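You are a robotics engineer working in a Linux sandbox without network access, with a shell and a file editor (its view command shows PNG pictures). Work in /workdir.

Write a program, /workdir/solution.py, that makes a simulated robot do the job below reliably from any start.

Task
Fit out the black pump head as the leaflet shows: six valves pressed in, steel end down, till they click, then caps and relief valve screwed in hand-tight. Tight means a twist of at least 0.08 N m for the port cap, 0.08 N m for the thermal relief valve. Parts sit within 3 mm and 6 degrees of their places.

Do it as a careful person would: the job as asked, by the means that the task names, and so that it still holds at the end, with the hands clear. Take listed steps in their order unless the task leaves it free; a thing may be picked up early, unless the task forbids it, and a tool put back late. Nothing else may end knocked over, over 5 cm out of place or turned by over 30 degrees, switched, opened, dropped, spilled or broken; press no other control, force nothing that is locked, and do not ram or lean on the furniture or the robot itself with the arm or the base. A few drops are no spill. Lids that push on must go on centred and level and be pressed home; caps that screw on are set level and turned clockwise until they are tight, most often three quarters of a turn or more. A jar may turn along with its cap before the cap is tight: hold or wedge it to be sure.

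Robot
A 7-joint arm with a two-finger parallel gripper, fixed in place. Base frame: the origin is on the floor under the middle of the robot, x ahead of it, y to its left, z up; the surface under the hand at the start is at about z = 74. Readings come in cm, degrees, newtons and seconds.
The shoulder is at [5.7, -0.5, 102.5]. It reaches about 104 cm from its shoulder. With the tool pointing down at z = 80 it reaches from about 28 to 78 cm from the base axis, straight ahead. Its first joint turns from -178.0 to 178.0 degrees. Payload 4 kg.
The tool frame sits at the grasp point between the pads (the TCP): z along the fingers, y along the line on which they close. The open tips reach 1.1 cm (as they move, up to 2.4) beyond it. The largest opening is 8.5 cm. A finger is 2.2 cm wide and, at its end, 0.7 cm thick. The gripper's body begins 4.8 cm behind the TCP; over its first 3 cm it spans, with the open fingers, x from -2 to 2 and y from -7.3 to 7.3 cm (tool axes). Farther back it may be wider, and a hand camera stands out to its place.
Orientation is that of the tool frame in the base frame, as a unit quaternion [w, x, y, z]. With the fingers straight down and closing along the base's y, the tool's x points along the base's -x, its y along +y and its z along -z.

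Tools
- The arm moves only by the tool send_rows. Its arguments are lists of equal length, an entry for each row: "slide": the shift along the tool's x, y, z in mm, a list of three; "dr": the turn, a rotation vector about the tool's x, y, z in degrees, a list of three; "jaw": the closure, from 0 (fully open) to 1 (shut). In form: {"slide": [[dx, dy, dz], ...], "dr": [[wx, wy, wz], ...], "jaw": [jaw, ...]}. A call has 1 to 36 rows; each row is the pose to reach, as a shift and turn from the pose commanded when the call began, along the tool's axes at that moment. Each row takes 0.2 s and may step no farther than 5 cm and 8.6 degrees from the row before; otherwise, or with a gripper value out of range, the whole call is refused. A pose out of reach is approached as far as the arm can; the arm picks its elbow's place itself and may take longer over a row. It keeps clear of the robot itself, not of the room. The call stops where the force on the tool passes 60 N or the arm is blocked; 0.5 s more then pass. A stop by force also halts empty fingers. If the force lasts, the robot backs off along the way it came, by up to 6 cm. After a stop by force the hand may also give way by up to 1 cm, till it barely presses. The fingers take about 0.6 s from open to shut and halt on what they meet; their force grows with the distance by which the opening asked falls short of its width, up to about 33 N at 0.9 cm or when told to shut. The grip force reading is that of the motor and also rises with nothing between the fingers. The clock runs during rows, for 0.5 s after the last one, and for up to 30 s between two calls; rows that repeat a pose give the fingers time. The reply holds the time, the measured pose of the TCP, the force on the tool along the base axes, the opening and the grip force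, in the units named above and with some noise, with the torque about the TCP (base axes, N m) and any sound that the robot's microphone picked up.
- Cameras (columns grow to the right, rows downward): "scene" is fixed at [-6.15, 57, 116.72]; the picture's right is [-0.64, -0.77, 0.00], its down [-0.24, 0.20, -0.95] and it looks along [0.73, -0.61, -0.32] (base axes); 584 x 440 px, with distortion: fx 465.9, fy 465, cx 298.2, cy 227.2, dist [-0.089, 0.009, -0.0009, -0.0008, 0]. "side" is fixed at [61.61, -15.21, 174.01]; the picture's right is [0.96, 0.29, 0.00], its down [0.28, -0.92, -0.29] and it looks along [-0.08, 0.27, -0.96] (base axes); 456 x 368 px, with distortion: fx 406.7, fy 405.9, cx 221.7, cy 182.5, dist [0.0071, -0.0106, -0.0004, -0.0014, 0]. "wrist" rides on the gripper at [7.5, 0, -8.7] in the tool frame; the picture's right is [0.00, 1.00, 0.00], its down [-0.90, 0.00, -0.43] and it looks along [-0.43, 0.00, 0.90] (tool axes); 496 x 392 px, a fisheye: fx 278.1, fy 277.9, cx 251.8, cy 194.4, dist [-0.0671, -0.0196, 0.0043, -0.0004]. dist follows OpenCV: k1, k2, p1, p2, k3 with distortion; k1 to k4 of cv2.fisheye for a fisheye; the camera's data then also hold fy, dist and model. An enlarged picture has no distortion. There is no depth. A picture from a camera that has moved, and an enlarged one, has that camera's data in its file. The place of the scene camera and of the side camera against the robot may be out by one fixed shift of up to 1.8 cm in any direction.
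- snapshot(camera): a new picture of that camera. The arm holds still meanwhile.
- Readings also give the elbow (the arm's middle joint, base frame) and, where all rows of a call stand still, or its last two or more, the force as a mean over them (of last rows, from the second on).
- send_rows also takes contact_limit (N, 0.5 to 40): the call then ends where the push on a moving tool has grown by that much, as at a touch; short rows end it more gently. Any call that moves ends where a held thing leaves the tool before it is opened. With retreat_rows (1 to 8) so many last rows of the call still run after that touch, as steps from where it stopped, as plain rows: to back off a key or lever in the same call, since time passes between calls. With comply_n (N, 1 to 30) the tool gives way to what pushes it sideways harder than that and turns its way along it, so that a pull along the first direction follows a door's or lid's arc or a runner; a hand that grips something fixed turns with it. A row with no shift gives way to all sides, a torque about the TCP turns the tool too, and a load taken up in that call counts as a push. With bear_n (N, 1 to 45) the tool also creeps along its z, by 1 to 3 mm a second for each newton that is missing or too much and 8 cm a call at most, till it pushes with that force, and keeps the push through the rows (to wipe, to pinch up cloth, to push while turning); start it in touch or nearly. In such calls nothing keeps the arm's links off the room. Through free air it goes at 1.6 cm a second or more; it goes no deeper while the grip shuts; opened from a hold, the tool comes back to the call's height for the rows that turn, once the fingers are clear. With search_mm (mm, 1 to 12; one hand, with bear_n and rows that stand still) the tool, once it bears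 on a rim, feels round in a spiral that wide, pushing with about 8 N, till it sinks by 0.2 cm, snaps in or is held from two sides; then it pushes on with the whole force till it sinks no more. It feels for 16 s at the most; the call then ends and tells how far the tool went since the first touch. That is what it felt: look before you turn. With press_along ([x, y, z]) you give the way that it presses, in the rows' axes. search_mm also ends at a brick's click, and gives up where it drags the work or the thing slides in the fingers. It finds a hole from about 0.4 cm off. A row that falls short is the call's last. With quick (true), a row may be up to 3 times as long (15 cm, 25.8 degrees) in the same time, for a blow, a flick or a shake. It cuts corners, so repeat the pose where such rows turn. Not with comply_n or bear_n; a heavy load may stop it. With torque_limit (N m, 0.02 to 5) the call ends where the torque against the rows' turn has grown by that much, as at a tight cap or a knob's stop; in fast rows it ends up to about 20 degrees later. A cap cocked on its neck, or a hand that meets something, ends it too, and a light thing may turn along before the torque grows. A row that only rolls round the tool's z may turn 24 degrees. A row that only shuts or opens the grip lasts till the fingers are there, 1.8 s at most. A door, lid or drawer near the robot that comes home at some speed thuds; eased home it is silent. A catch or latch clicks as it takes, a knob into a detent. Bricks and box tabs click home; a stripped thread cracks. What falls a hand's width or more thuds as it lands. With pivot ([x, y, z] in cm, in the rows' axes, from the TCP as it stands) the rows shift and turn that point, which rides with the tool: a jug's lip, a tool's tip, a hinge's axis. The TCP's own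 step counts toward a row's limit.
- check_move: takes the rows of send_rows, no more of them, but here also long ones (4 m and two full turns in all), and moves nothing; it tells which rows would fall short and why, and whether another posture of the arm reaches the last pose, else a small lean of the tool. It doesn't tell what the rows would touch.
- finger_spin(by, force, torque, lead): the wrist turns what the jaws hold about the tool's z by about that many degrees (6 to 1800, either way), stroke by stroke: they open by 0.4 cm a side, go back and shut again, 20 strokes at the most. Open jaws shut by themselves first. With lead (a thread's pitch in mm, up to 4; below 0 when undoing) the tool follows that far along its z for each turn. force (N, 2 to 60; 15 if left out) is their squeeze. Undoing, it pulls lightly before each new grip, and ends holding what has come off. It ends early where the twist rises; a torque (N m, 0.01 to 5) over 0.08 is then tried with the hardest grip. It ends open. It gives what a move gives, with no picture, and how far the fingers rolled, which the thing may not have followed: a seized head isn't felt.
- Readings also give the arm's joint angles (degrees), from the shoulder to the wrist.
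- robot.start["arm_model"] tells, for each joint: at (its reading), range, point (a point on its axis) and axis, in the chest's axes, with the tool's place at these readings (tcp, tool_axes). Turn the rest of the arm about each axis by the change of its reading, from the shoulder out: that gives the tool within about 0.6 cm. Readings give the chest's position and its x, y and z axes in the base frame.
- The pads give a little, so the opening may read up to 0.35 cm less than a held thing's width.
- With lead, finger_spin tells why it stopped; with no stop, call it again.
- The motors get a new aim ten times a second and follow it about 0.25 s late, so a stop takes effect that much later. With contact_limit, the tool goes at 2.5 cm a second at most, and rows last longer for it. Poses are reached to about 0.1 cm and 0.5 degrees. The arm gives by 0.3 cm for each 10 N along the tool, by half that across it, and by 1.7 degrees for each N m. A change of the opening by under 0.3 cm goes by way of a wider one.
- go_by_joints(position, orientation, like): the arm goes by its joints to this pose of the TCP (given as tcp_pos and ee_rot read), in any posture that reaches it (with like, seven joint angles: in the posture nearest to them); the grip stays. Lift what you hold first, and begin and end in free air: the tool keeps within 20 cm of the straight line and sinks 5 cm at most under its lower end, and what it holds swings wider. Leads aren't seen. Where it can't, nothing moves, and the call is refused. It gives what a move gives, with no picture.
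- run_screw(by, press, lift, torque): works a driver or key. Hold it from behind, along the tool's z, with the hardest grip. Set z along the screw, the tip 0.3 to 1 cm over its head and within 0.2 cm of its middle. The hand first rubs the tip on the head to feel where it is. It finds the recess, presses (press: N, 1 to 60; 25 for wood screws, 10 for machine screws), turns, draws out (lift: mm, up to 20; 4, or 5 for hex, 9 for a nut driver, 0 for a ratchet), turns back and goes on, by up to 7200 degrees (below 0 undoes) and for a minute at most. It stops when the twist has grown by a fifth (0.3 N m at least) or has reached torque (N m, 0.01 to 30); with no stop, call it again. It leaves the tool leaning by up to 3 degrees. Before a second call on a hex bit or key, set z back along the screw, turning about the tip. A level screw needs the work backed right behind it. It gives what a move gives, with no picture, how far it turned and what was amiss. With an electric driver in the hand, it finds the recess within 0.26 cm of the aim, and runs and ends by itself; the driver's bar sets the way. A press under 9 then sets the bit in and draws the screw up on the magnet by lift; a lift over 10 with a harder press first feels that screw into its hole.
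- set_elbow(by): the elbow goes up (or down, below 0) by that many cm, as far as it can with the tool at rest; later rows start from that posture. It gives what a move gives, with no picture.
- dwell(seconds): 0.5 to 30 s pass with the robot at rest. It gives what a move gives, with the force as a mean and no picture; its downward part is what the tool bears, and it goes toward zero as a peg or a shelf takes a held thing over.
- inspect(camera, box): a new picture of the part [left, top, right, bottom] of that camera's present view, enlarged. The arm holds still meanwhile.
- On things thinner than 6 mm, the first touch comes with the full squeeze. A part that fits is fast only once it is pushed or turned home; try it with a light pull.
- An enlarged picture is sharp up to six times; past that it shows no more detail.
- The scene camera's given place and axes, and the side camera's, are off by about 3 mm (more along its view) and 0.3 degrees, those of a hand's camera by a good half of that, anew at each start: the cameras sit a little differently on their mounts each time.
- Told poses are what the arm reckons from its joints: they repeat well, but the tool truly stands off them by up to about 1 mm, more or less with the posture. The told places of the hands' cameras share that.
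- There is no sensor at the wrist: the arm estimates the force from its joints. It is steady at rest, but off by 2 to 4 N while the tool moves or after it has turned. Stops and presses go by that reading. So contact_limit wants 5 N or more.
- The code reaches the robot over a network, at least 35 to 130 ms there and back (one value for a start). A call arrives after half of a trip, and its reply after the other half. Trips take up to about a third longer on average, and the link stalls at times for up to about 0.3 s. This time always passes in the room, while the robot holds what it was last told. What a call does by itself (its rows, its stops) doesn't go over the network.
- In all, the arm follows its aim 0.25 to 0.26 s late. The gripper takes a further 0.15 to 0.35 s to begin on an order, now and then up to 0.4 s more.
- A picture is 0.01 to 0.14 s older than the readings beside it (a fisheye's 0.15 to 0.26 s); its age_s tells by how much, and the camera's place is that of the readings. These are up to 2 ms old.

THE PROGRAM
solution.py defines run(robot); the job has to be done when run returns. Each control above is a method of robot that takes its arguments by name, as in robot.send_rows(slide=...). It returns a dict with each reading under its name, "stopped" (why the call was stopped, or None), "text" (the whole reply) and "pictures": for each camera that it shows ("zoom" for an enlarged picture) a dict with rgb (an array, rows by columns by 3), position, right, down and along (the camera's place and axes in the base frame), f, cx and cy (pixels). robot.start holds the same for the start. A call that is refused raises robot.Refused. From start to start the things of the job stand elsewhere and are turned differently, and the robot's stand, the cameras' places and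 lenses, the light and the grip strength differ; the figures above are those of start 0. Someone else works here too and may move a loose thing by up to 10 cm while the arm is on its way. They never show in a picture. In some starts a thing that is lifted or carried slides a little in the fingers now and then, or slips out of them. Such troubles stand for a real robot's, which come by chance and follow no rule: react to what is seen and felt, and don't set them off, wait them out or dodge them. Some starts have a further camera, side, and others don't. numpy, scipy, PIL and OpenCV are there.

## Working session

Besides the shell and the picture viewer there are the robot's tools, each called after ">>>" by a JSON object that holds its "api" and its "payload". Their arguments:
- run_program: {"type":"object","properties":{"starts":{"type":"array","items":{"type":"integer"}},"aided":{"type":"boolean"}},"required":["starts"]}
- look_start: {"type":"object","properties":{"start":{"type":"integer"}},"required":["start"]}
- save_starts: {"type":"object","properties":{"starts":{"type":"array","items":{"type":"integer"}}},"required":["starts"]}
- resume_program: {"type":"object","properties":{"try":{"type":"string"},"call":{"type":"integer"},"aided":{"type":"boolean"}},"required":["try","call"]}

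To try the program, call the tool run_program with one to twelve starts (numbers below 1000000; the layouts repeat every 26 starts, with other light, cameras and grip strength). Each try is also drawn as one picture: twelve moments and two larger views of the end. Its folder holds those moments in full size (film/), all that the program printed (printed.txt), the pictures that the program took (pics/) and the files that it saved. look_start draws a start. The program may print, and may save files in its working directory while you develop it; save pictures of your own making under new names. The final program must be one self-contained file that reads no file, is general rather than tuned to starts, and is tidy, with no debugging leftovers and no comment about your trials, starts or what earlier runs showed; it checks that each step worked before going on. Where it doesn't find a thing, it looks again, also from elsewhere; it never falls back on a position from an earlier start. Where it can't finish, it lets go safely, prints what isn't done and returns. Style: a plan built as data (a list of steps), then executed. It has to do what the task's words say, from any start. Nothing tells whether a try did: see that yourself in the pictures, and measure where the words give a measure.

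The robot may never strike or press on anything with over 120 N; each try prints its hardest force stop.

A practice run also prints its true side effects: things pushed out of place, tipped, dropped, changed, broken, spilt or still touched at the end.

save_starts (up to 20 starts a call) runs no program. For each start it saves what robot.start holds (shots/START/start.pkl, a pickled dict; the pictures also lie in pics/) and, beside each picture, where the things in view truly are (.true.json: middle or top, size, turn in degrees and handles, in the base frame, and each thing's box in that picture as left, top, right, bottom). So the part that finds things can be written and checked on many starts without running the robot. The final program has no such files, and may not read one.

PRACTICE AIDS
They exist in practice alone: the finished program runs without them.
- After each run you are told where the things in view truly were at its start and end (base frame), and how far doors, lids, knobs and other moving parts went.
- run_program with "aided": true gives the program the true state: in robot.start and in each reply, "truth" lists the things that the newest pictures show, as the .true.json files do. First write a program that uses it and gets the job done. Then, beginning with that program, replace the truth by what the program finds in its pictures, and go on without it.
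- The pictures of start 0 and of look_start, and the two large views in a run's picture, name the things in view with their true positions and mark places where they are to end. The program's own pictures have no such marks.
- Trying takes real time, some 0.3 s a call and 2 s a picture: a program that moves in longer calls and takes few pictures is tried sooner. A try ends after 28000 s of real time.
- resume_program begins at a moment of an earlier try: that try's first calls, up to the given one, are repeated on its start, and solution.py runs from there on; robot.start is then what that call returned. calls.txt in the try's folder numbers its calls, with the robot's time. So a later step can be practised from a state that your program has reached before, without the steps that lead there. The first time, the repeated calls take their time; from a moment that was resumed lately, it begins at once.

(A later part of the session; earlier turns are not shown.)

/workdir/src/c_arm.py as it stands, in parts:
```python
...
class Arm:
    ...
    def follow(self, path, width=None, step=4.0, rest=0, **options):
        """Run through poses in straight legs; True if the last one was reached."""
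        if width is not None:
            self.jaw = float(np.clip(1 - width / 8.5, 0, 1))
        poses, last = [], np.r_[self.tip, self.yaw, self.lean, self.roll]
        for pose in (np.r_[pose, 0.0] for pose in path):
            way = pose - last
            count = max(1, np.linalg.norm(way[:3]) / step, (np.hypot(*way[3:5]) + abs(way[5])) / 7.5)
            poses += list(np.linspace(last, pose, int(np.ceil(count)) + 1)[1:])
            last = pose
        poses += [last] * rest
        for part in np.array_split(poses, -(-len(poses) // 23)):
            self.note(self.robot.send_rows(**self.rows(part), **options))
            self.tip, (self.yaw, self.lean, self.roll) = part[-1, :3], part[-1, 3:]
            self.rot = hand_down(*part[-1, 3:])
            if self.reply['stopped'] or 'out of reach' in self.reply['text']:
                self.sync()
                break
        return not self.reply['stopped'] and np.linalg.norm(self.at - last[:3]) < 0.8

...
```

>>> {"api": "run_program", "payload": {"starts": [39,40,41,42,43,44,45,46,47,48,49,50], "aided": true}}

```text
start 39: the program ran to its end; ended at 1137 s after 342 calls; force stops 0; side effects: none; picture: runs/012_start39/film.png
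truly, at the start (base frame, cm): check valve middle [44.0, 15.8, 75.2], turned 10.0 degrees; check valve middle [67.9, 37.4, 75.2], turned -110.0 degrees; check valve middle [72.5, 26.3, 75.2], turned 116.0 degrees; check valve middle [37.0, 19.4, 75.2], turned -105.0 degrees; check valve middle [50.7, 15.9, 75.2], turned -170.0 degrees; check valve middle [51.7, 42.5, 75.2], turned 97.0 degrees; port cap middle [75.9, 31.4, 75.1], turned 80.0 degrees; port cap middle [53.0, 4.2, 75.1], turned -138.0 degrees; port cap middle [49.3, 36.2, 75.1], turned 34.0 degrees; port cap middle [55.9, 12.6, 75.1], turned 134.0 degrees; port cap middle [67.4, 6.2, 75.1], turned -156.0 degrees; port cap middle [71.5, 12.2, 75.1], turned 83.0 degrees; thermal relief valve middle [76.5, 18.6, 76.1], turned -69.0 degrees
truly, at the end (base frame, cm): check valve middle [53.5, 26.1, 79.5], turned -14.0 degrees; check valve middle [63.6, 23.1, 79.5], turned -138.0 degrees; check valve middle [60.3, 26.4, 79.5], turned 82.0 degrees; check valve middle [60.0, 19.6, 79.5], turned -136.0 degrees; check valve middle [57.1, 29.6, 79.5], turned 168.0 degrees; check valve middle [56.8, 22.8, 79.5], turned 51.0 degrees; port cap middle [53.5, 26.1, 80.1], turned 31.0 degrees; port cap middle [60.0, 19.6, 80.1], turned -149.0 degrees; port cap middle [60.3, 26.4, 80.1], turned -29.0 degrees; port cap middle [57.1, 29.6, 80.1], turned 91.0 degrees; port cap middle [56.8, 22.8, 80.1], turned -150.0 degrees; port cap middle [63.6, 23.1, 80.1], turned 91.0 degrees; thermal relief valve middle [63.3, 29.3, 81.1], turned -82.0 degrees; valve leaflet middle [80.6, 47.5, 87.3], turned -44.0 degrees; ceramic plunger middle [82.0, 8.8, 75.5], turned 140.0 degrees; plunger nut middle [86.5, 12.8, 74.6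], turned 140.0 degrees
All parts are fitted.

start 40: the program ran to its end; ended at 1155 s after 923 calls; force stops 0; side effects: tp oil1 tipped; tp oil1 was pushed out of place; picture: runs/012_start40/film.png
truly, at the start (base frame, cm): check valve middle [69.1, -5.2, 75.2], turned 18.0 degrees; check valve middle [46.1, -17.6, 75.2], turned -56.0 degrees; check valve middle [57.0, -36.7, 75.2], turned -107.0 degrees; check valve middle [62.8, -4.3, 75.2], turned 85.0 degrees; check valve middle [70.2, 1.5, 75.2], turned -50.0 degrees; check valve middle [72.2, -10.6, 75.2], turned 95.0 degrees; port cap middle [40.7, -41.9, 75.1], turned -172.0 degrees; port cap middle [62.0, -36.0, 75.1], turned -4.0 degrees; port cap middle [67.8, -33.3, 75.1], turned -92.0 degrees; port cap middle [73.6, -15.9, 75.1], turned -63.0 degrees; port cap middle [48.8, -31.3, 75.1], turned -150.0 degrees; port cap middle [75.0, -23.5, 75.1], turned 166.0 degrees; thermal relief valve middle [40.6, -20.2, 76.1], turned 28.0 degrees
truly, at the end (base frame, cm): check valve middle [46.4, -6.8, 75.2], turned -175.0 degrees; check valve middle [61.3, -14.4, 79.5], turned -78.0 degrees; check valve middle [57.0, -36.7, 75.2], turned -107.0 degrees; check valve middle [61.3, -19.0, 79.5], turned 43.0 degrees; check valve middle [70.2, 1.5, 75.2], turned -50.0 degrees; check valve middle [50.7, -38.7, 75.2], turned 154.0 degrees; port cap middle [40.7, -41.9, 75.1], turned -172.0 degrees; port cap middle [62.0, -36.0, 75.1], turned -4.0 degrees; port cap middle [67.8, -33.3, 75.1], turned -92.0 degrees; port cap middle [73.6, -15.9, 75.1], turned -63.0 degrees; port cap middle [48.8, -31.3, 75.1], turned -150.0 degrees; port cap middle [75.0, -23.5, 75.1], turned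 166.0 degrees; thermal relief valve middle [40.6, -20.2, 76.1], turned 28.0 degrees; oil seal middle [40.7, -29.5, 75.2], turned 141.0 degrees; valve leaflet middle [91.3, -25.7, 87.3], turned -94.0 degrees; ceramic plunger middle [64.2, -46.7, 75.5], turned 95.0 degrees
truly, parts that move: light switch rocker turns from -7 (shut) to 7 (open) degrees: 7 at the start, 7 to 7 on the way, 7 at the end; door lever turns from 0 (shut) to 40 (open) degrees: -0 at the start, -0 to -0 on the way, -0 at the end
valve at port 2: the valve did not click home; trying again
valve at port 2: the part does not go into its port; trying again
valve at port 2: the part does not go into its port; trying again
valve at port 2: the part does not go into its port; trying again
valve at port 2: the part does not go into its port; trying again
valve at port 2: the part does not go into its port; trying again
valve at port 2: the part does not go into its port; trying again
valve at port 2: the part does not go into its port; trying again
valve at port 2: the part does not go into its port; trying again
valve at port 2: the part does not go into its port; trying again
valve at port 2: the part does not go into its port; trying again
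valve at port 2: the part does not go into its port; trying again
Stopped: the valve could not be fitted.
Not done: valve 2, valve 3, valve 4, valve 5, valve 6, port cap 1, port cap 2, port cap 3, port cap 4, port cap 5, port cap 6, thermal relief valve 7

start 41: the program ran to its end; ended at 1265 s after 471 calls; force stops 0; side effects: none; picture: runs/012_start41/film.png
truly, at the start (base frame, cm): check valve middle [70.8, -23.6, 75.2], turned -68.0 degrees; check valve middle [72.2, -1.1, 75.2], turned -73.0 degrees; check valve middle [52.6, -36.3, 75.2], turned -93.0 degrees; check valve middle [66.2, 3.1, 75.2], turned -179.0 degrees; check valve middle [44.3, -13.1, 75.2], turned -88.0 degrees; check valve middle [42.2, -19.1, 75.2], turned 160.0 degrees; port cap middle [58.9, -5.1, 75.1], turned 19.0 degrees; port cap middle [65.6, -9.8, 75.1], turned 128.0 degrees; port cap middle [55.5, 1.1, 75.1], turned -28.0 degrees; port cap middle [58.2, -39.2, 75.1], turned -64.0 degrees; port cap middle [37.9, -43.5, 75.1], turned -89.0 degrees; port cap middle [35.3, -23.1, 75.1], turned -91.0 degrees; thermal relief valve middle [57.8, -32.4, 76.1], turned 100.0 degrees; oil seal middle [52.5, -47.1, 74.4], turned 95.0 degrees; ceramic plunger middle [59.2, -46.7, 75.5], turned 95.0 degrees; oil seal middle [52.5, -52.9, 74.4], turned 138.0 degrees
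truly, at the end (base frame, cm): check valve middle [56.3, -23.6, 79.5], turned -92.0 degrees; check valve middle [51.3, -23.6, 79.5], turned -119.0 degrees; check valve middle [51.3, -14.4, 79.5], turned -149.0 degrees; check valve middle [51.3, -19.0, 79.5], turned 132.0 degrees; check valve middle [56.3, -14.4, 79.5], turned -119.0 degrees; check valve middle [56.3, -19.0, 79.5], turned 145.0 degrees; port cap middle [56.3, -19.0, 80.1], turned 46.0 degrees; port cap middle [51.3, -19.0, 80.1], turned -31.0 degrees; port cap middle [56.3, -23.6, 80.1], turned -75.0 degrees; port cap middle [51.3, -14.4, 80.1], turned -74.0 degrees; port cap middle [51.3, -23.6, 80.1], turned -134.0 degrees; port cap middle [56.3, -14.4, 80.1], turned -74.0 degrees; thermal relief valve middle [60.5, -19.0, 81.1], turned 90.0 degrees; valve leaflet middle [86.4, -20.2, 87.3], turned -87.0 degrees; ceramic plunger middle [59.2, -46.7, 75.5], turned 95.0 degrees; plunger nut middle [65.2, -47.1, 74.6], turned 95.0 degrees
truly, parts that move: light switch rocker turns from -7 (shut) to 7 (open) degrees: 7 at the start, 7 to 7 on the way, 7 at the end
valve at port 3: the part does not go into its port; trying again
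port cap at port 1: the part is not where it was; trying again
port cap at port 1: the part slipped out of the fingers; trying again
port cap at port 6: the arm did not get there; trying again
All parts are fitted.

start 42: the program ran to its end; ended at 1042 s after 320 calls; force stops 0; side effects: none; picture: runs/012_start42/film.png
truly, at the start (base frame, cm): check valve middle [54.3, -3.0, 75.2], turned -165.0 degrees; check valve middle [53.8, 22.7, 75.2], turned -69.0 degrees; check valve middle [54.5, -10.6, 75.2], turned -95.0 degrees; check valve middle [46.5, 4.4, 75.2], turned 95.0 degrees; check valve middle [71.7, 16.1, 75.2], turned -62.0 degrees; check valve middle [60.7, 20.4, 75.2], turned 45.0 degrees; port cap middle [64.4, -10.8, 75.1], turned -124.0 degrees; port cap middle [53.5, 17.2, 75.1], turned -41.0 degrees; port cap middle [73.8, 9.4, 75.1], turned 135.0 degrees; port cap middle [75.6, -7.3, 75.1], turned 98.0 degrees; port cap middle [47.4, -11.4, 75.1], turned -23.0 degrees; port cap middle [78.1, 16.1, 75.1], turned -89.0 degrees; thermal relief valve middle [43.5, 20.8, 76.1], turned 79.0 degrees
truly, at the end (base frame, cm): check valve middle [54.4, 6.3, 79.5], turned -28.0 degrees; check valve middle [63.6, 1.3, 79.5], turned -52.0 degrees; check valve middle [63.6, 6.3, 79.5], turned -35.0 degrees; check valve middle [59.0, 6.3, 79.5], turned 134.0 degrees; check valve middle [59.0, 1.3, 79.5], turned -37.0 degrees; check valve middle [54.4, 1.3, 79.5], turned 67.0 degrees; port cap middle [59.0, 6.3, 80.1], turned -44.0 degrees; port cap middle [54.4, 6.3, 80.1], turned 15.0 degrees; port cap middle [63.6, 6.3, 80.1], turned -165.0 degrees; port cap middle [59.0, 1.3, 80.1], turned 135.0 degrees; port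 cap middle [54.4, 1.3, 80.1], turned 15.0 degrees; port cap middle [63.6, 1.3, 80.1], turned -44.0 degrees; thermal relief valve middle [59.0, 10.5, 81.1], turned 98.0 degrees; valve leaflet middle [62.2, 38.1, 87.3], turned -6.0 degrees; ceramic plunger middle [86.7, 9.2, 75.5], turned -175.0 degrees; plunger nut middle [87.1, 15.2, 74.6], turned -175.0 degrees
truly, parts that move: light switch rocker turns from -7 (shut) to 7 (open) degrees: 7 at the start, 7 to 7 on the way, 7 at the end
All parts are fitted.

start 43: the program ran to its end; ended at 1282 s after 984 calls; force stops 0; side effects: tp oil2 tipped; tp oil2 was pushed out of place; picture: runs/012_start43/film.png
truly, at the start (base frame, cm): check valve middle [70.8, -8.8, 75.2], turned 12.0 degrees; check valve middle [52.2, -3.6, 75.2], turned -137.0 degrees; check valve middle [66.4, 1.7, 75.2], turned -16.0 degrees; check valve middle [47.5, -5.5, 75.2], turned -2.0 degrees; check valve middle [69.5, -21.0, 75.2], turned -169.0 degrees; check valve middle [73.5, -17.6, 75.2], turned -97.0 degrees; port cap middle [76.3, -9.1, 75.1], turned 73.0 degrees; port cap middle [74.3, -25.8, 75.1], turned -176.0 degrees; port cap middle [42.5, -36.5, 75.1], turned -160.0 degrees; port cap middle [48.0, -25.0, 75.1], turned 37.0 degrees; port cap middle [40.8, -18.7, 75.1], turned -172.0 degrees; port cap middle [74.6, -37.7, 75.1], turned 177.0 degrees; thermal relief valve middle [65.0, -31.8, 76.1], turned 148.0 degrees; oil seal middle [57.5, -47.1, 74.4], turned 95.0 degrees
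truly, at the end (base frame, cm): check valve middle [47.0, -43.0, 75.2], turned 63.0 degrees; check valve middle [61.3, -19.0, 79.5], turned -178.0 degrees; check valve middle [47.0, -11.1, 75.2], turned 60.0 degrees; check valve middle [61.3, -23.6, 79.5], turned -37.0 degrees; check valve middle [61.3, -14.4, 79.5], turned 148.0 degrees; check valve middle [38.8, -28.9, 75.2], turned 150.0 degrees; port cap middle [76.3, -9.1, 75.1], turned 73.0 degrees; port cap middle [74.3, -25.8, 75.1], turned -176.0 degrees; port cap middle [42.5, -36.5, 75.1], turned -160.0 degrees; port cap middle [48.0, -25.0, 75.1], turned 37.0 degrees; port cap middle [40.8, -18.7, 75.1], turned -172.0 degrees; port cap middle [74.6, -37.7, 75.1], turned 177.0 degrees; thermal relief valve middle [65.0, -31.8, 76.1], turned 148.0 degrees; valve leaflet middle [92.1, -25.3, 87.3], turned -83.0 degrees; ceramic plunger middle [64.2, -46.7, 75.5], turned 95.0 degrees; plunger nut middle [70.2, -47.1, 74.6], turned 95.0 degrees
truly, parts that move: light switch rocker turns from -7 (shut) to 7 (open) degrees: 7 at the start, 7 to 7 on the way, 7 at the end
valve at port 2: the part is not where it was; trying again
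valve at port 2: the part does not go into its port; trying again
valve at port 3: the valve did not click home; trying again
valve at port 3: the arm did not get there; trying again
valve at port 3: the part does not go into its port; trying again
valve at port 3: the part does not go into its port; trying again
valve at port 3: the part does not go into its port; trying again
valve at port 3: the part does not go into its port; trying again
valve at port 3: the part does not go into its port; trying again
valve at port 3: the part does not go into its port; trying again
valve at port 3: the part does not go into its port; trying again
valve at port 3: the part does not go into its port; trying again
valve at port 3: the part does not go into its port; trying again
valve at port 3: the part does not go into its port; trying again
Stopped: the valve could not be fitted.
Not done: valve 3, valve 4, valve 5, valve 6, port cap 1, port cap 2, port cap 3, port cap 4, port cap 5, port cap 6, thermal relief valve 7

start 44: the program ran to its end; ended at 872 s after 633 calls; force stops 0; side effects: tp oil2 was pushed out of place; picture: runs/012_start44/film.png
truly, at the start (base frame, cm): check valve middle [45.1, 32.6, 75.2], turned 7.0 degrees; check valve middle [38.1, 20.4, 75.2], turned -117.0 degrees; check valve middle [69.9, 38.8, 75.2], turned -48.0 degrees; check valve middle [74.7, 26.4, 75.2], turned -173.0 degrees; check valve middle [49.6, 13.3, 75.2], turned -60.0 degrees; check valve middle [45.6, 21.6, 75.2], turned -50.0 degrees; port cap middle [72.9, 31.7, 75.1], turned -56.0 degrees; port cap middle [66.0, 11.2, 75.1], turned 142.0 degrees; port cap middle [73.4, 11.2, 75.1], turned -14.0 degrees; port cap middle [52.4, -2.7, 75.1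], turned -155.0 degrees; port cap middle [52.8, 19.3, 75.1], turned -122.0 degrees; port cap middle [64.8, 4.7, 75.1], turned 55.0 degrees; thermal relief valve middle [51.3, 39.2, 76.1], turned 55.0 degrees
truly, at the end (base frame, cm): check valve middle [44.3, 14.8, 75.2], turned -115.0 degrees; check valve middle [38.1, 20.4, 75.2], turned -117.0 degrees; check valve middle [69.9, 38.8, 75.2], turned -48.0 degrees; check valve middle [64.3, -11.3, 75.2], turned -116.0 degrees; check valve middle [60.3, 26.4, 79.5], turned -75.0 degrees; check valve middle [57.1, 29.6, 79.5], turned -76.0 degrees; port cap middle [72.9, 31.7, 75.1], turned -56.0 degrees; port cap middle [66.0, 11.2, 75.1], turned 142.0 degrees; port cap middle [73.4, 11.2, 75.1], turned -14.0 degrees; port cap middle [52.4, -2.7, 75.1], turned -155.0 degrees; port cap middle [52.8, 19.3, 75.1], turned -122.0 degrees; port cap middle [64.8, 4.7, 75.1], turned 55.0 degrees; thermal relief valve middle [51.3, 39.2, 76.1], turned 55.0 degrees; valve leaflet middle [86.7, 44.7, 87.3], turned -56.0 degrees; ceramic plunger middle [82.0, 8.8, 75.5], turned 140.0 degrees; oil seal middle [66.5, -3.1, 74.4], turned -135.0 degrees
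truly, parts that move: light switch rocker turns from -7 (shut) to 7 (open) degrees: 7 at the start, 7 to 7 on the way, 7 at the end
valve at port 2: the valve did not click home; trying again
valve at port 2: the part does not go into its port; trying again
valve at port 2: the part does not go into its port; trying again
valve at port 2: the part does not go into its port; trying again
valve at port 2: the part does not go into its port; trying again
valve at port 2: the part does not go into its port; trying again
valve at port 2: the part does not go into its port; trying again
valve at port 2: the part does not go into its port; trying again
valve at port 2: the part does not go into its port; trying again
valve at port 2: the part does not go into its port; trying again
valve at port 2: the part does not go into its port; trying again
valve at port 2: the part does not go into its port; trying again
valve at port 2: the part does not go into its port; trying again
Stopped: the valve could not be fitted.
Not done: valve 2, valve 3, valve 4, valve 5, valve 6, port cap 1, port cap 2, port cap 3, port cap 4, port cap 5, port cap 6, thermal relief valve 7

start 45: the program ran to its end; ended at 1008 s after 776 calls; force stops 0; side effects: tp oil1 tipped; tp oil2 tipped; tp oil2 was pushed out of place; tp oil1 was pushed out of place; picture: runs/012_start45/film.png
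truly, at the start (base frame, cm): check valve middle [46.0, 28.9, 75.2], turned 152.0 degrees; check valve middle [59.8, 37.2, 75.2], turned 180.0 degrees; check valve middle [79.8, 30.5, 75.2], turned -91.0 degrees; check valve middle [37.3, 11.0, 75.2], turned -67.0 degrees; check valve middle [78.0, 10.2, 75.2], turned 86.0 degrees; check valve middle [54.5, 45.1, 75.2], turned -29.0 degrees; port cap middle [72.4, 12.2, 75.1], turned 102.0 degrees; port cap middle [72.1, 3.2, 75.1], turned -71.0 degrees; port cap middle [48.6, 34.8, 75.1], turned -49.0 degrees; port cap middle [75.1, 32.3, 75.1], turned 42.0 degrees; port cap middle [56.6, 8.5, 75.1], turned -127.0 degrees; port cap middle [77.8, 19.0, 75.1], turned 126.0 degrees; thermal relief valve middle [59.9, 43.3, 76.1], turned -125.0 degrees
truly, at the end (base frame, cm): check valve middle [63.9, 22.8, 79.5], turned 115.0 degrees; check valve middle [60.6, 26.1, 79.5], turned 144.0 degrees; check valve middle [57.1, 22.6, 79.5], turned -112.0 degrees; check valve middle [43.9, 18.8, 75.2], turned -138.0 degrees; check valve middle [67.1, 19.6, 79.5], turned 77.0 degrees; check valve middle [60.3, 19.3, 79.5], turned -74.0 degrees; port cap middle [72.4, 12.2, 75.1], turned 102.0 degrees; port cap middle [72.1, 3.2, 75.1], turned -71.0 degrees; port cap middle [48.6, 34.8, 75.1], turned -49.0 degrees; port cap middle [75.1, 32.3, 75.1], turned 42.0 degrees; port cap middle [56.6, 8.5, 75.1], turned -127.0 degrees; port cap middle [77.8, 19.0, 75.1], turned 126.0 degrees; thermal relief valve middle [59.9, 43.3, 76.1], turned -125.0 degrees; oil seal middle [56.3, 0.2, 75.2], turned 1.0 degrees; oil seal middle [66.0, -5.6, 75.2], turned 174.0 degrees; valve leaflet middle [90.0, 41.0, 87.3], turned -48.0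 degrees
truly, parts that move: light switch rocker turns from -7 (shut) to 7 (open) degrees: 7 at the start, 7 to 7 on the way, 7 at the end; door lever turns from 0 (shut) to 40 (open) degrees: -0 at the start, -0 to -0 on the way, -0 at the end
valve at port 5: the valve did not click home; trying again
valve at port 5: the arm did not get there; trying again
valve at port 5: the arm did not get there; trying again
valve at port 5: the part does not go into its port; trying again
valve at port 5: the part does not go into its port; trying again
valve at port 5: the part does not go into its port; trying again
valve at port 5: the part does not go into its port; trying again
valve at port 5: the part does not go into its port; trying again
valve at port 5: the part does not go into its port; trying again
valve at port 5: the part does not go into its port; trying again
Stopped: the valve could not be fitted.
Not done: valve 5, valve 6, port cap 1, port cap 2, port cap 3, port cap 4, port cap 5, port cap 6, thermal relief valve 7

start 46: the program ran to its end; ended at 1142 s after 371 calls; force stops 0; side effects: none; picture: runs/012_start46/film.png
truly, at the start (base frame, cm): check valve middle [68.9, -27.3, 75.2], turned 78.0 degrees; check valve middle [48.3, -18.7, 75.2], turned -64.0 degrees; check valve middle [47.6, -13.0, 75.2], turned 91.0 degrees; check valve middle [71.9, -13.9, 75.2], turned -111.0 degrees; check valve middle [74.2, -31.2, 75.2], turned 173.0 degrees; check valve middle [39.5, -9.0, 75.2], turned -157.0 degrees; port cap middle [49.4, -2.3, 75.1], turned 36.0 degrees; port cap middle [47.2, -38.0, 75.1], turned 94.0 degrees; port cap middle [69.1, -33.7, 75.1], turned 162.0 degrees; port cap middle [56.9, -27.5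, 75.1], turned -21.0 degrees; port cap middle [71.7, -7.0, 75.1], turned -5.0 degrees; port cap middle [40.0, -16.9, 75.1], turned 11.0 degrees; thermal relief valve middle [62.1, -0.9, 76.1], turned 179.0 degrees
truly, at the end (base frame, cm): check valve middle [61.3, -18.6, 79.5], turned 58.0 degrees; check valve middle [56.3, -14.0, 79.5], turned 2.0 degrees; check valve middle [61.3, -9.4, 79.5], turned 61.0 degrees; check valve middle [61.3, -14.0, 79.5], turned -147.0 degrees; check valve middle [56.3, -18.6, 79.5], turned 152.0 degrees; check valve middle [56.3, -9.4, 79.5], turned 179.0 degrees; port cap middle [61.3, -18.6, 80.1], turned -15.0 degrees; port cap middle [56.3, -18.6, 80.1], turned 45.0 degrees; port cap middle [56.3, -14.0, 80.1], turned 165.0 degrees; port cap middle [61.3, -9.4, 80.1], turned -15.0 degrees; port cap middle [61.3, -14.0, 80.1], turned -15.0 degrees; port cap middle [56.3, -9.4, 80.1], turned -30.0 degrees; thermal relief valve middle [65.5, -14.0, 81.1], turned 135.0 degrees; valve leaflet middle [93.2, -18.7, 87.3], turned -84.0 degrees; ceramic plunger middle [64.2, -41.7, 75.5], turned 95.0 degrees; plunger nut middle [70.2, -42.1, 74.6], turned 95.0 degrees
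valve at port 2: the part does not go into its port; trying again
All parts are fitted.

start 47: the program ran to its end; ended at 1094 s after 322 calls; force stops 0; side effects: none; picture: runs/012_start47/film.png
truly, at the start (base frame, cm): check valve middle [45.2, 38.1, 75.2], turned 115.0 degrees; check valve middle [37.4, 18.6, 75.2], turned 146.0 degrees; check valve middle [58.2, 41.2, 75.2], turned 126.0 degrees; check valve middle [50.1, 33.5, 75.2], turned 106.0 degrees; check valve middle [57.6, 11.1, 75.2], turned 147.0 degrees; check valve middle [45.1, 23.5, 75.2], turned 158.0 degrees; port cap middle [81.4, 17.0, 75.1], turned 104.0 degrees; port cap middle [74.0, 18.8, 75.1], turned 136.0 degrees; port cap middle [50.7, 39.7, 75.1], turned 176.0 degrees; port cap middle [50.0, 11.4, 75.1], turned -4.0 degrees; port cap middle [67.9, 10.8, 75.1], turned -7.0 degrees; port cap middle [67.1, 39.1, 75.1], turned -158.0 degrees; thermal relief valve middle [34.1, 27.4, 76.1], turned -132.0 degrees
truly, at the end (base frame, cm): check valve middle [56.8, 22.8, 79.5], turned 74.0 degrees; check valve middle [60.0, 19.6, 79.5], turned 114.0 degrees; check valve middle [53.5, 26.1, 79.5], turned 87.0 degrees; check valve middle [57.1, 29.6, 79.5], turned 133.0 degrees; check valve middle [63.6, 23.1, 79.5], turned 135.0 degrees; check valve middle [60.3, 26.4, 79.5], turned 129.0 degrees; port cap middle [60.0, 19.6, 80.1], turned 91.0 degrees; port cap middle [60.3, 26.4, 80.1], turned 150.0 degrees; port cap middle [56.8, 22.8, 80.1], turned 150.0 degrees; port cap middle [57.1, 29.6, 80.1], turned -30.0 degrees; port cap middle [63.6, 23.1, 80.1], turned -30.0 degrees; port cap middle [53.5, 26.1, 80.1], turned 150.0 degrees; thermal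 relief valve middle [63.3, 29.3, 81.1], turned -175.0 degrees; valve leaflet middle [81.6, 47.2, 87.3], turned -50.0 degrees; ceramic plunger middle [82.0, 8.8, 75.5], turned 140.0 degrees; plunger nut middle [86.5, 12.8, 74.6], turned 140.0 degrees
All parts are fitted.

start 48: the program ran to its end; ended at 1241 s after 419 calls; force stops 0; side effects: none; picture: runs/012_start48/film.png
truly, at the start (base frame, cm): check valve middle [73.3, 3.1, 75.2], turned -141.0 degrees; check valve middle [67.7, 25.8, 75.2], turned 25.0 degrees; check valve middle [50.6, 15.2, 75.2], turned -118.0 degrees; check valve middle [67.7, 33.3, 75.2], turned 80.0 degrees; check valve middle [48.2, 25.7, 75.2], turned -161.0 degrees; check valve middle [51.1, 30.9, 75.2], turned -29.0 degrees; port cap middle [58.9, -4.5, 75.1], turned -122.0 degrees; port cap middle [77.1, -12.1, 75.1], turned -42.0 degrees; port cap middle [71.2, -8.1, 75.1], turned -153.0 degrees; port cap middle [78.1, 7.8, 75.1], turned -56.0 degrees; port cap middle [75.3, 19.6, 75.1], turned -127.0 degrees; port cap middle [83.2, 15.2, 75.1], turned 107.0 degrees; thermal relief valve middle [51.3, 0.9, 76.1], turned -25.0 degrees
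truly, at the end (base frame, cm): check valve middle [67.1, 12.5, 79.5], turned -142.0 degrees; check valve middle [63.9, 15.8, 79.5], turned -10.0 degrees; check valve middle [60.6, 19.0, 79.5], turned -146.0 degrees; check valve middle [57.1, 15.5, 79.5], turned 47.0 degrees; check valve middle [63.6, 9.0, 79.5], turned 76.0 degrees; check valve middle [60.3, 12.2, 79.5], turned -76.0 degrees; port cap middle [67.1, 12.5, 80.1], turned -90.0 degrees; port cap middle [63.6, 9.0, 80.1], turned -30.0 degrees; port cap middle [60.3, 12.2, 80.1], turned -149.0 degrees; port cap middle [63.9, 15.8, 80.1], turned -104.0 degrees; port cap middle [60.6, 19.0, 80.1], turned -150.0 degrees; port cap middle [57.1, 15.5, 80.1], turned 91.0 degrees; thermal relief valve middle [66.8, 18.7, 81.1], turned -26.0 degrees; valve leaflet middle [87.6, 36.8, 87.3], turned -53.0 degrees; ceramic plunger middle [85.5, -1.8, 75.5], turned 140.0 degrees; plunger nut middle [90.0, 2.2, 74.6], turned 140.0 degrees
valve at port 4: the part does not go into its port; trying again
valve at port 4: the part is not where it was; trying again
port cap at port 6: the part slipped out of the fingers; trying again
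All parts are fitted.

start 49: the program ran to its end; ended at 1069 s after 308 calls; force stops 0; side effects: none; picture: runs/012_start49/film.png
truly, at the start (base frame, cm): check valve middle [55.5, -5.7, 75.2], turned -137.0 degrees; check valve middle [42.8, -9.3, 75.2], turned 141.0 degrees; check valve middle [67.5, -16.0, 75.2], turned 150.0 degrees; check valve middle [60.3, -2.1, 75.2], turned -16.0 degrees; check valve middle [49.2, -38.1, 75.2], turned -128.0 degrees; check valve middle [66.5, -5.9, 75.2], turned 141.0 degrees; port cap middle [65.0, -34.8, 75.1], turned -85.0 degrees; port cap middle [36.3, -23.9, 75.1], turned -158.0 degrees; port cap middle [72.1, -25.2, 75.1], turned 139.0 degrees; port cap middle [37.8, -38.4, 75.1], turned 122.0 degrees; port cap middle [55.3, -31.5, 75.1], turned -35.0 degrees; port cap middle [35.4, -18.3, 75.1], turned 78.0 degrees; thermal relief valve middle [46.6, -4.3, 76.1], turned 17.0 degrees
truly, at the end (base frame, cm): check valve middle [56.3, -14.4, 79.5], turned -177.0 degrees; check valve middle [56.3, -23.6, 79.5], turned 112.0 degrees; check valve middle [56.3, -19.0, 79.5], turned 119.0 degrees; check valve middle [51.3, -14.4, 79.5], turned -59.0 degrees; check valve middle [51.3, -23.6, 79.5], turned -133.0 degrees; check valve middle [51.3, -19.0, 79.5], turned 100.0 degrees; port cap middle [51.3, -19.0, 80.1], turned -75.0 degrees; port cap middle [56.3, -19.0, 80.1], turned -135.0 degrees; port cap middle [51.3, -14.4, 80.1], turned 106.0 degrees; port cap middle [51.3, -23.6, 80.1], turned 105.0 degrees; port cap middle [56.3, -14.4, 80.1], turned -15.0 degrees; port cap middle [56.3, -23.6, 80.1], turned 45.0 degrees; thermal relief valve middle [60.5, -19.0, 81.1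], turned -22.0 degrees; valve leaflet middle [88.0, -20.3, 87.3], turned -83.0 degrees; ceramic plunger middle [59.2, -46.7, 75.5], turned 95.0 degrees; plunger nut middle [65.2, -47.1, 74.6], turned 95.0 degrees
truly, parts that move: light switch rocker turns from -7 (shut) to 7 (open) degrees: 7 at the start, 7 to 7 on the way, 7 at the end
All parts are fitted.

start 50: the program ran to its end; ended at 992 s after 755 calls; force stops 0; side effects: tp oil1 tipped; tp oil1 was pushed out of place; tp oil2 was pushed out of place; picture: runs/012_start50/film.png
truly, at the start (base frame, cm): check valve middle [36.6, 44.5, 75.2], turned -34.0 degrees; check valve middle [42.3, 44.7, 75.2], turned -91.0 degrees; check valve middle [46.4, 51.9, 75.2], turned -109.0 degrees; check valve middle [42.3, 38.5, 75.2], turned 64.0 degrees; check valve middle [53.4, 53.0, 75.2], turned -30.0 degrees; check valve middle [67.1, 47.9, 75.2], turned -170.0 degrees; port cap middle [77.7, 26.9, 75.1], turned 11.0 degrees; port cap middle [61.9, 19.6, 75.1], turned -10.0 degrees; port cap middle [71.1, 39.5, 75.1], turned -102.0 degrees; port cap middle [45.1, 30.3, 75.1], turned -75.0 degrees; port cap middle [51.7, 11.3, 75.1], turned -137.0 degrees; port cap middle [70.6, 21.4, 75.1], turned -44.0 degrees; thermal relief valve middle [66.1, 29.3, 76.1], turned -169.0 degrees
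truly, at the end (base frame, cm): check valve middle [35.2, 33.2, 75.2], turned -41.0 degrees; check valve middle [43.1, 15.4, 75.2], turned -114.0 degrees; check valve middle [57.2, 5.0, 75.2], turned -91.0 degrees; check valve middle [53.5, 40.2, 79.5], turned 53.0 degrees; check valve middle [41.2, 19.2, 75.2], turned 43.0 degrees; check valve middle [59.2, -5.0, 75.2], turned -122.0 degrees; port cap middle [77.7, 26.9, 75.1], turned 11.0 degrees; port cap middle [61.9, 19.6, 75.1], turned -10.0 degrees; port cap middle [71.1, 39.5, 75.1], turned -102.0 degrees; port cap middle [45.1, 30.3, 75.1], turned -75.0 degrees; port cap middle [51.7, 11.3, 75.1], turned -137.0 degrees; port cap middle [70.6, 21.4, 75.1], turned -44.0 degrees; thermal relief valve middle [66.1, 29.3, 76.1], turned -169.0 degrees; valve leaflet middle [83.7, 53.9, 87.3], turned -54.0 degrees; ceramic plunger middle [78.4, 19.4, 75.5], turned 140.0 degrees; oil seal middle [65.1, 10.0, 74.4], turned -161.0 degrees
valve at port 1: the valve did not click home; trying again
valve at port 1: the part does not go into its port; trying again
valve at port 1: the part does not go into its port; trying again
valve at port 1: the part does not go into its port; trying again
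valve at port 1: the part does not go into its port; trying again
valve at port 1: the part does not go into its port; trying again
valve at port 1: the part does not go into its port; trying again
valve at port 1: the part does not go into its port; trying again
valve at port 1: the part does not go into its port; trying again
valve at port 1: the part does not go into its port; trying again
Stopped: the valve could not be fitted.
Not done: valve 1, valve 2, valve 3, valve 4, valve 5, valve 6, port cap 1, port cap 2, port cap 3, port cap 4, port cap 5, port cap 6, thermal relief valve 7
```

```bash
cd /workdir; for s in 40 43 44 45 50; do echo == $s; grep HEAD runs/012_start$s/log.txt | cut -c1-300; grep -n -m1 -B22 "did not click home')" runs/012_start$s/log.txt | sed 's/ q=\[[^]]*\]//; s/send_rows//' | cut -c1-200; done
```

```text
== 40
HEAD [58.70489757487271, -19.009628679522, 270.2116225734728] [-0.12088081923993645, -0.041940614850419985, 0.6062805291796175, -0.00011794971548808247, -0.001308885812143079, -0.0006660602360594214] 79.85007521316231
96-< recognise <valve [62.65, -4.31, 75.25] tilt 0 az 0 x -1> [62.74, -4.34, 75.25] T:check valve [62.8, -4.3, 75.2] tilt 0 yaw 85.0 v0.90/0.63 v0.39/0.54
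97-> grip (<valve [62.65, -4.31, 75.25] tilt 0 az 0 x -1>,[62.65, -4.31, 75.3],-4.37,0)
98-  #78  t=78.2 p=[62.61, -4.17, 81.36] F=[0.1, -0.9, 0.5] w=2.81 g=0.1  
99-  #79 {'contact_limit': 8} t=80.3 p=[62.68, -4.25, 77.59] F=[1.0, 0.6, 0.6] w=2.81 g=0.0  
100-  #80  t=81.8 p=[62.67, -4.25, 77.58] F=[1.0, 0.2, 0.4] w=1.67 g=38.0  
101-> set_in (1)
102-> carry ([61.2, -19.0, 79.85],-44.79,0.00,2.00)
103-  #81  t=84.7 p=[61.24, -19.0, 85.37] F=[-0.9, 0.2, 0.0] w=1.67 g=38.4  
104-< carry [61.3, -18.93, 81.03] 
105-> measure_grip ()
106-< measure_grip None [0.04, 0.06, 0.01][-0.01, 0.0, -1.0]T:check valve [61.4, -19.1, 83.0] tilt 0 yaw 44.0 v0.79/0.64 v0.77/0.64 v0.63/0.66
107-  #83  t=86.2 p=[61.23, -18.97, 83.74] F=[0.0, 0.1, 1.3] w=1.67 g=37.9  
108-  #84 {'contact_limit': 7} t=88.2 p=[61.21, -18.93, 82.25] F=[1.9, -0.7, 2.0] w=1.67 g=37.8  
109-  #85  t=89.5 p=[61.21, -18.93, 82.25] F=[1.5, -1.2, 0.6] w=2.43 g=0.0  
110-< set_in None T:check valve [61.3, -19.0, 79.6] tilt 0 yaw 43.0
111-> press (valve 1)
112-> feel ([61.2, -19.0, 79.85],80.75,14)
113-  #86  t=90.5 p=[61.22, -18.94, 83.82] F=[0.5, 0.1, -0.8] w=2.43 g=0.0  
114-  #87  t=91.6 p=[61.22, -18.94, 83.82] F=[0.6, 0.1, -0.8] w=0.0 g=27.4  
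115-  #88 {'contact_limit': 14} t=93.5 p=[61.25, -18.99, 83.09] F=[-2.3, 0.7, 13.4] w=0.0 g=28.1  ['heard: snap']
116-< feel None T:check valve [61.3, -19.0, 79.5] tilt 0 yaw 43.0
117-  #89  t=94.3 p=[61.17, -18.97, 84.24] F=[0.0, -1.5, -0.6] w=0.0 g=28.0  
118:! press Trouble('the valve did not click home')
== 43
HEAD [58.91798070280542, -18.988051820906854, 270.33056395338645] [-0.03807633453620547, 0.1674111712090294, 0.04404386005880712, 0.0006006898990450855, 0.0007445470208872019, 0.0002967198021781493] 79.84003758087134
243-< measure_grip None [-0.03, -0.06, 0.0][-0.0, -0.0, -1.0]T:check valve [61.3, -23.6, 82.9] tilt 0 yaw -39.0 v0.78/0.57 v0.76/0.57 v0.66/0.59
244-  #180  t=216.2 p=[61.37, -23.66, 83.75] F=[1.9, 0.9, 0.8] w=1.68 g=25.3  
245-  #181 {'contact_limit': 7} t=218.2 p=[61.41, -23.71, 82.33] F=[-1.3, 0.5, 1.5] w=1.68 g=24.9  
246-  #182  t=219.8 p=[61.37, -23.64, 85.27] F=[-1.2, 0.1, -2.5] w=1.68 g=24.6  
247-> measure_grip ()
248-< measure_grip None [-0.03, -0.06, 0.01][-0.01, -0.0, -1.0]T:check valve [61.3, -23.5, 82.9] tilt 0 yaw -39.0 v0.76/0.59 v0.75/0.59 v0.65/0.62
249-  #184  t=221.6 p=[61.48, -23.67, 83.77] F=[-1.6, 0.5, -1.2] w=1.68 g=25.3  
250-  #185 {'contact_limit': 7} t=223.6 p=[61.5, -23.68, 82.4] F=[-0.8, 0.2, 3.3] w=1.68 g=24.6  
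251-  #186  t=225.2 p=[61.49, -23.64, 85.21] F=[0.8, 0.1, -1.4] w=1.68 g=25.2  
252-> measure_grip ()
253-< measure_grip None [-0.05, -0.06, 0.0][-0.01, -0.0, -1.0]T:check valve [61.5, -23.5, 82.8] tilt 0 yaw -39.0 v0.75/0.59 v0.74/0.59 v0.65/0.61
254-  #188  t=226.9 p=[61.29, -23.66, 83.71] F=[0.5, -0.1, 0.8] w=1.68 g=25.2  
255-  #189 {'contact_limit': 7} t=228.9 p=[61.32, -23.66, 82.23] F=[-0.2, -0.6, -0.6] w=1.68 g=24.7  
256-  #190  t=230.2 p=[61.31, -23.65, 82.21] F=[0.0, -0.7, -0.2] w=2.44 g=0.7  
257-< set_in None T:check valve [61.3, -23.6, 79.6] tilt 0 yaw -37.0
258-> press (valve 2)
259-> feel ([61.44, -23.57, 79.84],80.74,14)
260-  #191  t=231.3 p=[61.35, -23.55, 83.84] F=[-0.7, 0.2, -0.6] w=2.44 g=0.0  
261-  #192  t=232.7 p=[61.33, -23.56, 83.82] F=[0.2, -0.6, -1.0] w=0.0 g=18.0  
262-  #193 {'contact_limit': 14} t=234.7 p=[61.36, -23.57, 83.08] F=[-5.6, 2.4, 12.0] w=0.0 g=15.2  ['heard: snap']
263-< feel None T:check valve [61.3, -23.6, 79.5] tilt 0 yaw -37.0
264-  #194  t=235.6 p=[61.35, -23.59, 84.19] F=[-0.8, 0.9, -1.4] w=0.0 g=18.2  
265:! press Trouble('the valve did not click home')
== 44
HEAD [58.406884398858, 24.749899043484987, 315.27828656887306] [0.03208652555275923, 0.09125833764568811, 0.36153188248546586, 0.0019750911273510078, -0.0011611098614171904, -0.002155207876896047] 79.94000940500347
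93-< recognise <valve [49.5, 13.45, 75.34] tilt 0 az 0 x 2> [49.48, 13.48, 75.34] T:check valve [49.6, 13.3, 75.2] tilt 0 yaw -60.0 v0.90/0.63 v0.45/0.55
94-> grip (<valve [49.5, 13.45, 75.34] tilt 0 az 0 x 2>,[49.5, 13.45, 75.39],17.21,0)
95-  #75  t=83.4 p=[49.52, 13.37, 81.45] F=[0.3, -0.2, -0.1] w=2.79 g=0.1  
96-  #76 {'contact_limit': 8} t=85.7 p=[49.5, 13.41, 77.68] F=[-1.2, 0.4, -0.1] w=2.79 g=0.1  
97-  #77  t=87.1 p=[49.51, 13.41, 77.67] F=[-1.5, 0.7, -0.1] w=1.64 g=35.6  
98-> set_in (1)
99-> carry ([60.17, 26.53, 79.94],0.28,0.00,2.00)
100-  #78  t=90.2 p=[60.14, 26.43, 85.46] F=[-0.7, -0.5, -0.7] w=1.64 g=35.8  
101-< carry [60.16, 26.5, 81.12] 
102-> measure_grip ()
103-< measure_grip None [-0.02, -0.03, -0.03][-0.01, -0.0, -1.0]T:check valve [60.3, 26.4, 83.0] tilt 0 yaw -76.0 v0.79/0.59 v0.77/0.58 v0.62/0.60
104-  #80  t=91.9 p=[60.17, 26.47, 83.8] F=[0.0, -1.5, 0.5] w=1.64 g=35.9  
105-  #81 {'contact_limit': 7} t=93.9 p=[60.15, 26.46, 82.31] F=[-1.7, 1.5, -1.1] w=1.64 g=36.1  
106-  #82  t=95.0 p=[60.14, 26.46, 82.31] F=[-1.8, 1.5, -1.1] w=2.39 g=0.1  
107-< set_in None T:check valve [60.3, 26.4, 79.6] tilt 0 yaw -75.0
108-> press (valve 1)
109-> feel ([60.17, 26.53, 79.94],80.84,14)
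110-  #83  t=96.0 p=[60.19, 26.47, 84.0] F=[-0.6, 2.1, -1.6] w=2.39 g=0.1  
111-  #84  t=97.4 p=[60.19, 26.47, 83.99] F=[-0.8, 2.2, -1.5] w=0.0 g=27.6  
112-  #85 {'contact_limit': 14} t=99.5 p=[60.15, 26.46, 83.16] F=[-2.8, -2.6, 13.2] w=0.0 g=25.7  ['heard: snap']
113-< feel None T:check valve [60.3, 26.4, 79.5] tilt 0 yaw -75.0
114-  #86  t=100.3 p=[60.13, 26.45, 84.34] F=[0.0, -0.5, 0.4] w=0.0 g=27.6  
115:! press Trouble('the valve did not click home')
== 45
HEAD [62.0812916014394, 20.85519625724347, 315.031061838252] [0.11292491866803195, 0.14455801118147776, -0.09023185400311914, 0.0019724276009426256, -0.0018094559007109919, -0.0005415849066068834] 79.80000939381887
191-< recognise <valve [54.58, 44.84, 75.2] tilt 0 az 0 x -0> [54.58, 44.83, 75.2] T:check valve [54.5, 45.1, 75.2] tilt 0 yaw -29.0 v0.91/0.72 v0.41/0.62
192-> grip (<valve [54.58, 44.84, 75.2] tilt 0 az 0 x -0>,[54.58, 44.84, 75.25],42.71,0)
193-  #127  t=144.8 p=[54.46, 44.98, 81.36] F=[-0.6, 0.6, 0.0] w=2.81 g=0.0  
194-  #128 {'contact_limit': 8} t=147.0 p=[54.44, 44.95, 77.53] F=[0.5, -1.7, -0.1] w=2.81 g=0.1  
195-  #129  t=148.3 p=[54.45, 44.96, 77.53] F=[0.5, -1.6, -0.4] w=1.66 g=21.4  
196-> set_in (4)
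197-> carry ([60.31, 19.09, 79.8],0.03,0.00,2.00)
198-  #130  t=151.9 p=[60.22, 19.18, 85.33] F=[-0.7, 1.2, -0.4] w=1.66 g=21.1  
199-< carry [60.3, 19.22, 80.98] 
200-> measure_grip ()
201-< measure_grip None [0.1, 0.16, 0.04][-0.01, -0.0, -1.0]T:check valve [60.4, 19.3, 83.0] tilt 0 yaw -72.0 v0.76/0.64 v0.74/0.64 v0.63/0.66
202-  #132  t=153.4 p=[60.17, 19.3, 83.73] F=[-1.1, 1.3, -0.2] w=1.66 g=20.6  
203-  #133 {'contact_limit': 7} t=155.3 p=[60.19, 19.26, 82.22] F=[0.8, -2.2, 1.2] w=1.66 g=20.5  
204-  #134  t=156.8 p=[60.19, 19.25, 82.21] F=[0.8, -2.2, 0.4] w=2.45 g=0.0  
205-< set_in None T:check valve [60.3, 19.3, 79.6] tilt 0 yaw -74.0
206-> press (valve 4)
207-> feel ([60.31, 19.09, 79.8],80.70,14)
208-  #135  t=157.7 p=[60.25, 19.26, 83.83] F=[1.2, -2.1, 0.4] w=2.45 g=0.1  
209-  #136  t=158.9 p=[60.25, 19.26, 83.84] F=[1.2, -2.1, 0.1] w=0.0 g=15.5  
210-  #137 {'contact_limit': 14} t=160.8 p=[60.33, 19.28, 83.03] F=[-1.9, -0.3, 13.3] w=0.0 g=11.1  ['heard: snap']
211-< feel None T:check valve [60.3, 19.3, 79.5] tilt 0 yaw -74.0
212-  #138  t=161.6 p=[60.22, 19.24, 84.17] F=[-0.6, 0.1, -0.6] w=0.0 g=15.5  
213:! press Trouble('the valve did not click home')
== 50
HEAD [55.11803082553059, 35.32176667241984, 315.1293097300296] [0.057078737978478795, -0.04198555720918561, 0.035060147820238405, -0.00022697016690790035, 0.00014875089758838636, 0.00010316271236667535] 79.85002348689432
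77-< measure_grip None [0.03, -0.01, 0.05][-0.01, -0.0, -1.0]T:check valve [53.5, 40.3, 82.9] tilt 0 yaw 57.0 v0.77/0.67 v0.76/0.67 v0.77/0.67
78-  #68  t=70.7 p=[53.6, 40.33, 83.79] F=[-0.6, 0.1, -1.0] w=1.68 g=32.9  
79-  #69 {'contact_limit': 7} t=72.7 p=[53.64, 40.35, 82.36] F=[-0.3, -1.0, 2.2] w=1.68 g=32.9  
80-  #70  t=74.2 p=[53.59, 40.32, 85.34] F=[0.5, 0.3, -0.3] w=1.68 g=32.4  
81-> measure_grip ()
82-< measure_grip None [0.03, -0.04, 0.06][-0.01, -0.0, -1.0]T:check valve [53.5, 40.3, 82.9] tilt 0 yaw 57.0 v0.79/0.68 v0.78/0.68 v0.78/0.68
83-  #72  t=75.8 p=[53.63, 40.32, 83.76] F=[-2.1, -2.4, 0.4] w=1.68 g=32.8  
84-  #73 {'contact_limit': 7} t=77.7 p=[53.72, 40.3, 82.4] F=[1.6, -1.3, 0.5] w=1.68 g=32.4  
85-  #74  t=79.2 p=[53.68, 40.32, 85.29] F=[2.9, 0.3, -2.0] w=1.68 g=32.5  
86-> measure_grip ()
87-< measure_grip None [0.01, -0.04, 0.03][-0.01, -0.0, -1.0]T:check valve [53.6, 40.3, 82.9] tilt 0 yaw 57.0 v0.73/0.67 v0.72/0.67 v0.72/0.67
88-  #76  t=80.8 p=[53.53, 40.28, 83.72] F=[2.4, 0.0, 1.3] w=1.68 g=32.7  
89-  #77 {'contact_limit': 7} t=82.7 p=[53.57, 40.32, 82.31] F=[1.8, -0.6, -1.9] w=1.68 g=32.8  
90-  #78  t=83.9 p=[53.52, 40.33, 82.18] F=[-1.1, 1.3, -1.1] w=2.52 g=0.0  
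91-< set_in None T:check valve [53.5, 40.2, 79.6] tilt 0 yaw 53.0
92-> press (valve 0)
93-> feel ([53.62, 40.34, 79.85],80.75,14)
94-  #79  t=84.8 p=[53.57, 40.29, 83.92] F=[1.1, 1.9, -2.5] w=2.52 g=0.0  
95-  #80  t=86.1 p=[53.62, 40.3, 83.83] F=[1.1, 1.7, -2.0] w=0.0 g=23.8  
96-  #81 {'contact_limit': 14} t=88.1 p=[53.66, 40.32, 83.09] F=[-4.4, -3.3, 12.7] w=0.0 g=22.9  ['heard: snap']
97-< feel None T:check valve [53.5, 40.2, 79.5] tilt 0 yaw 53.0
98-  #82  t=88.8 p=[53.57, 40.27, 84.28] F=[-1.8, -0.8, 0.6] w=0.0 g=23.6  
99:! press Trouble('the valve did not click home')
```

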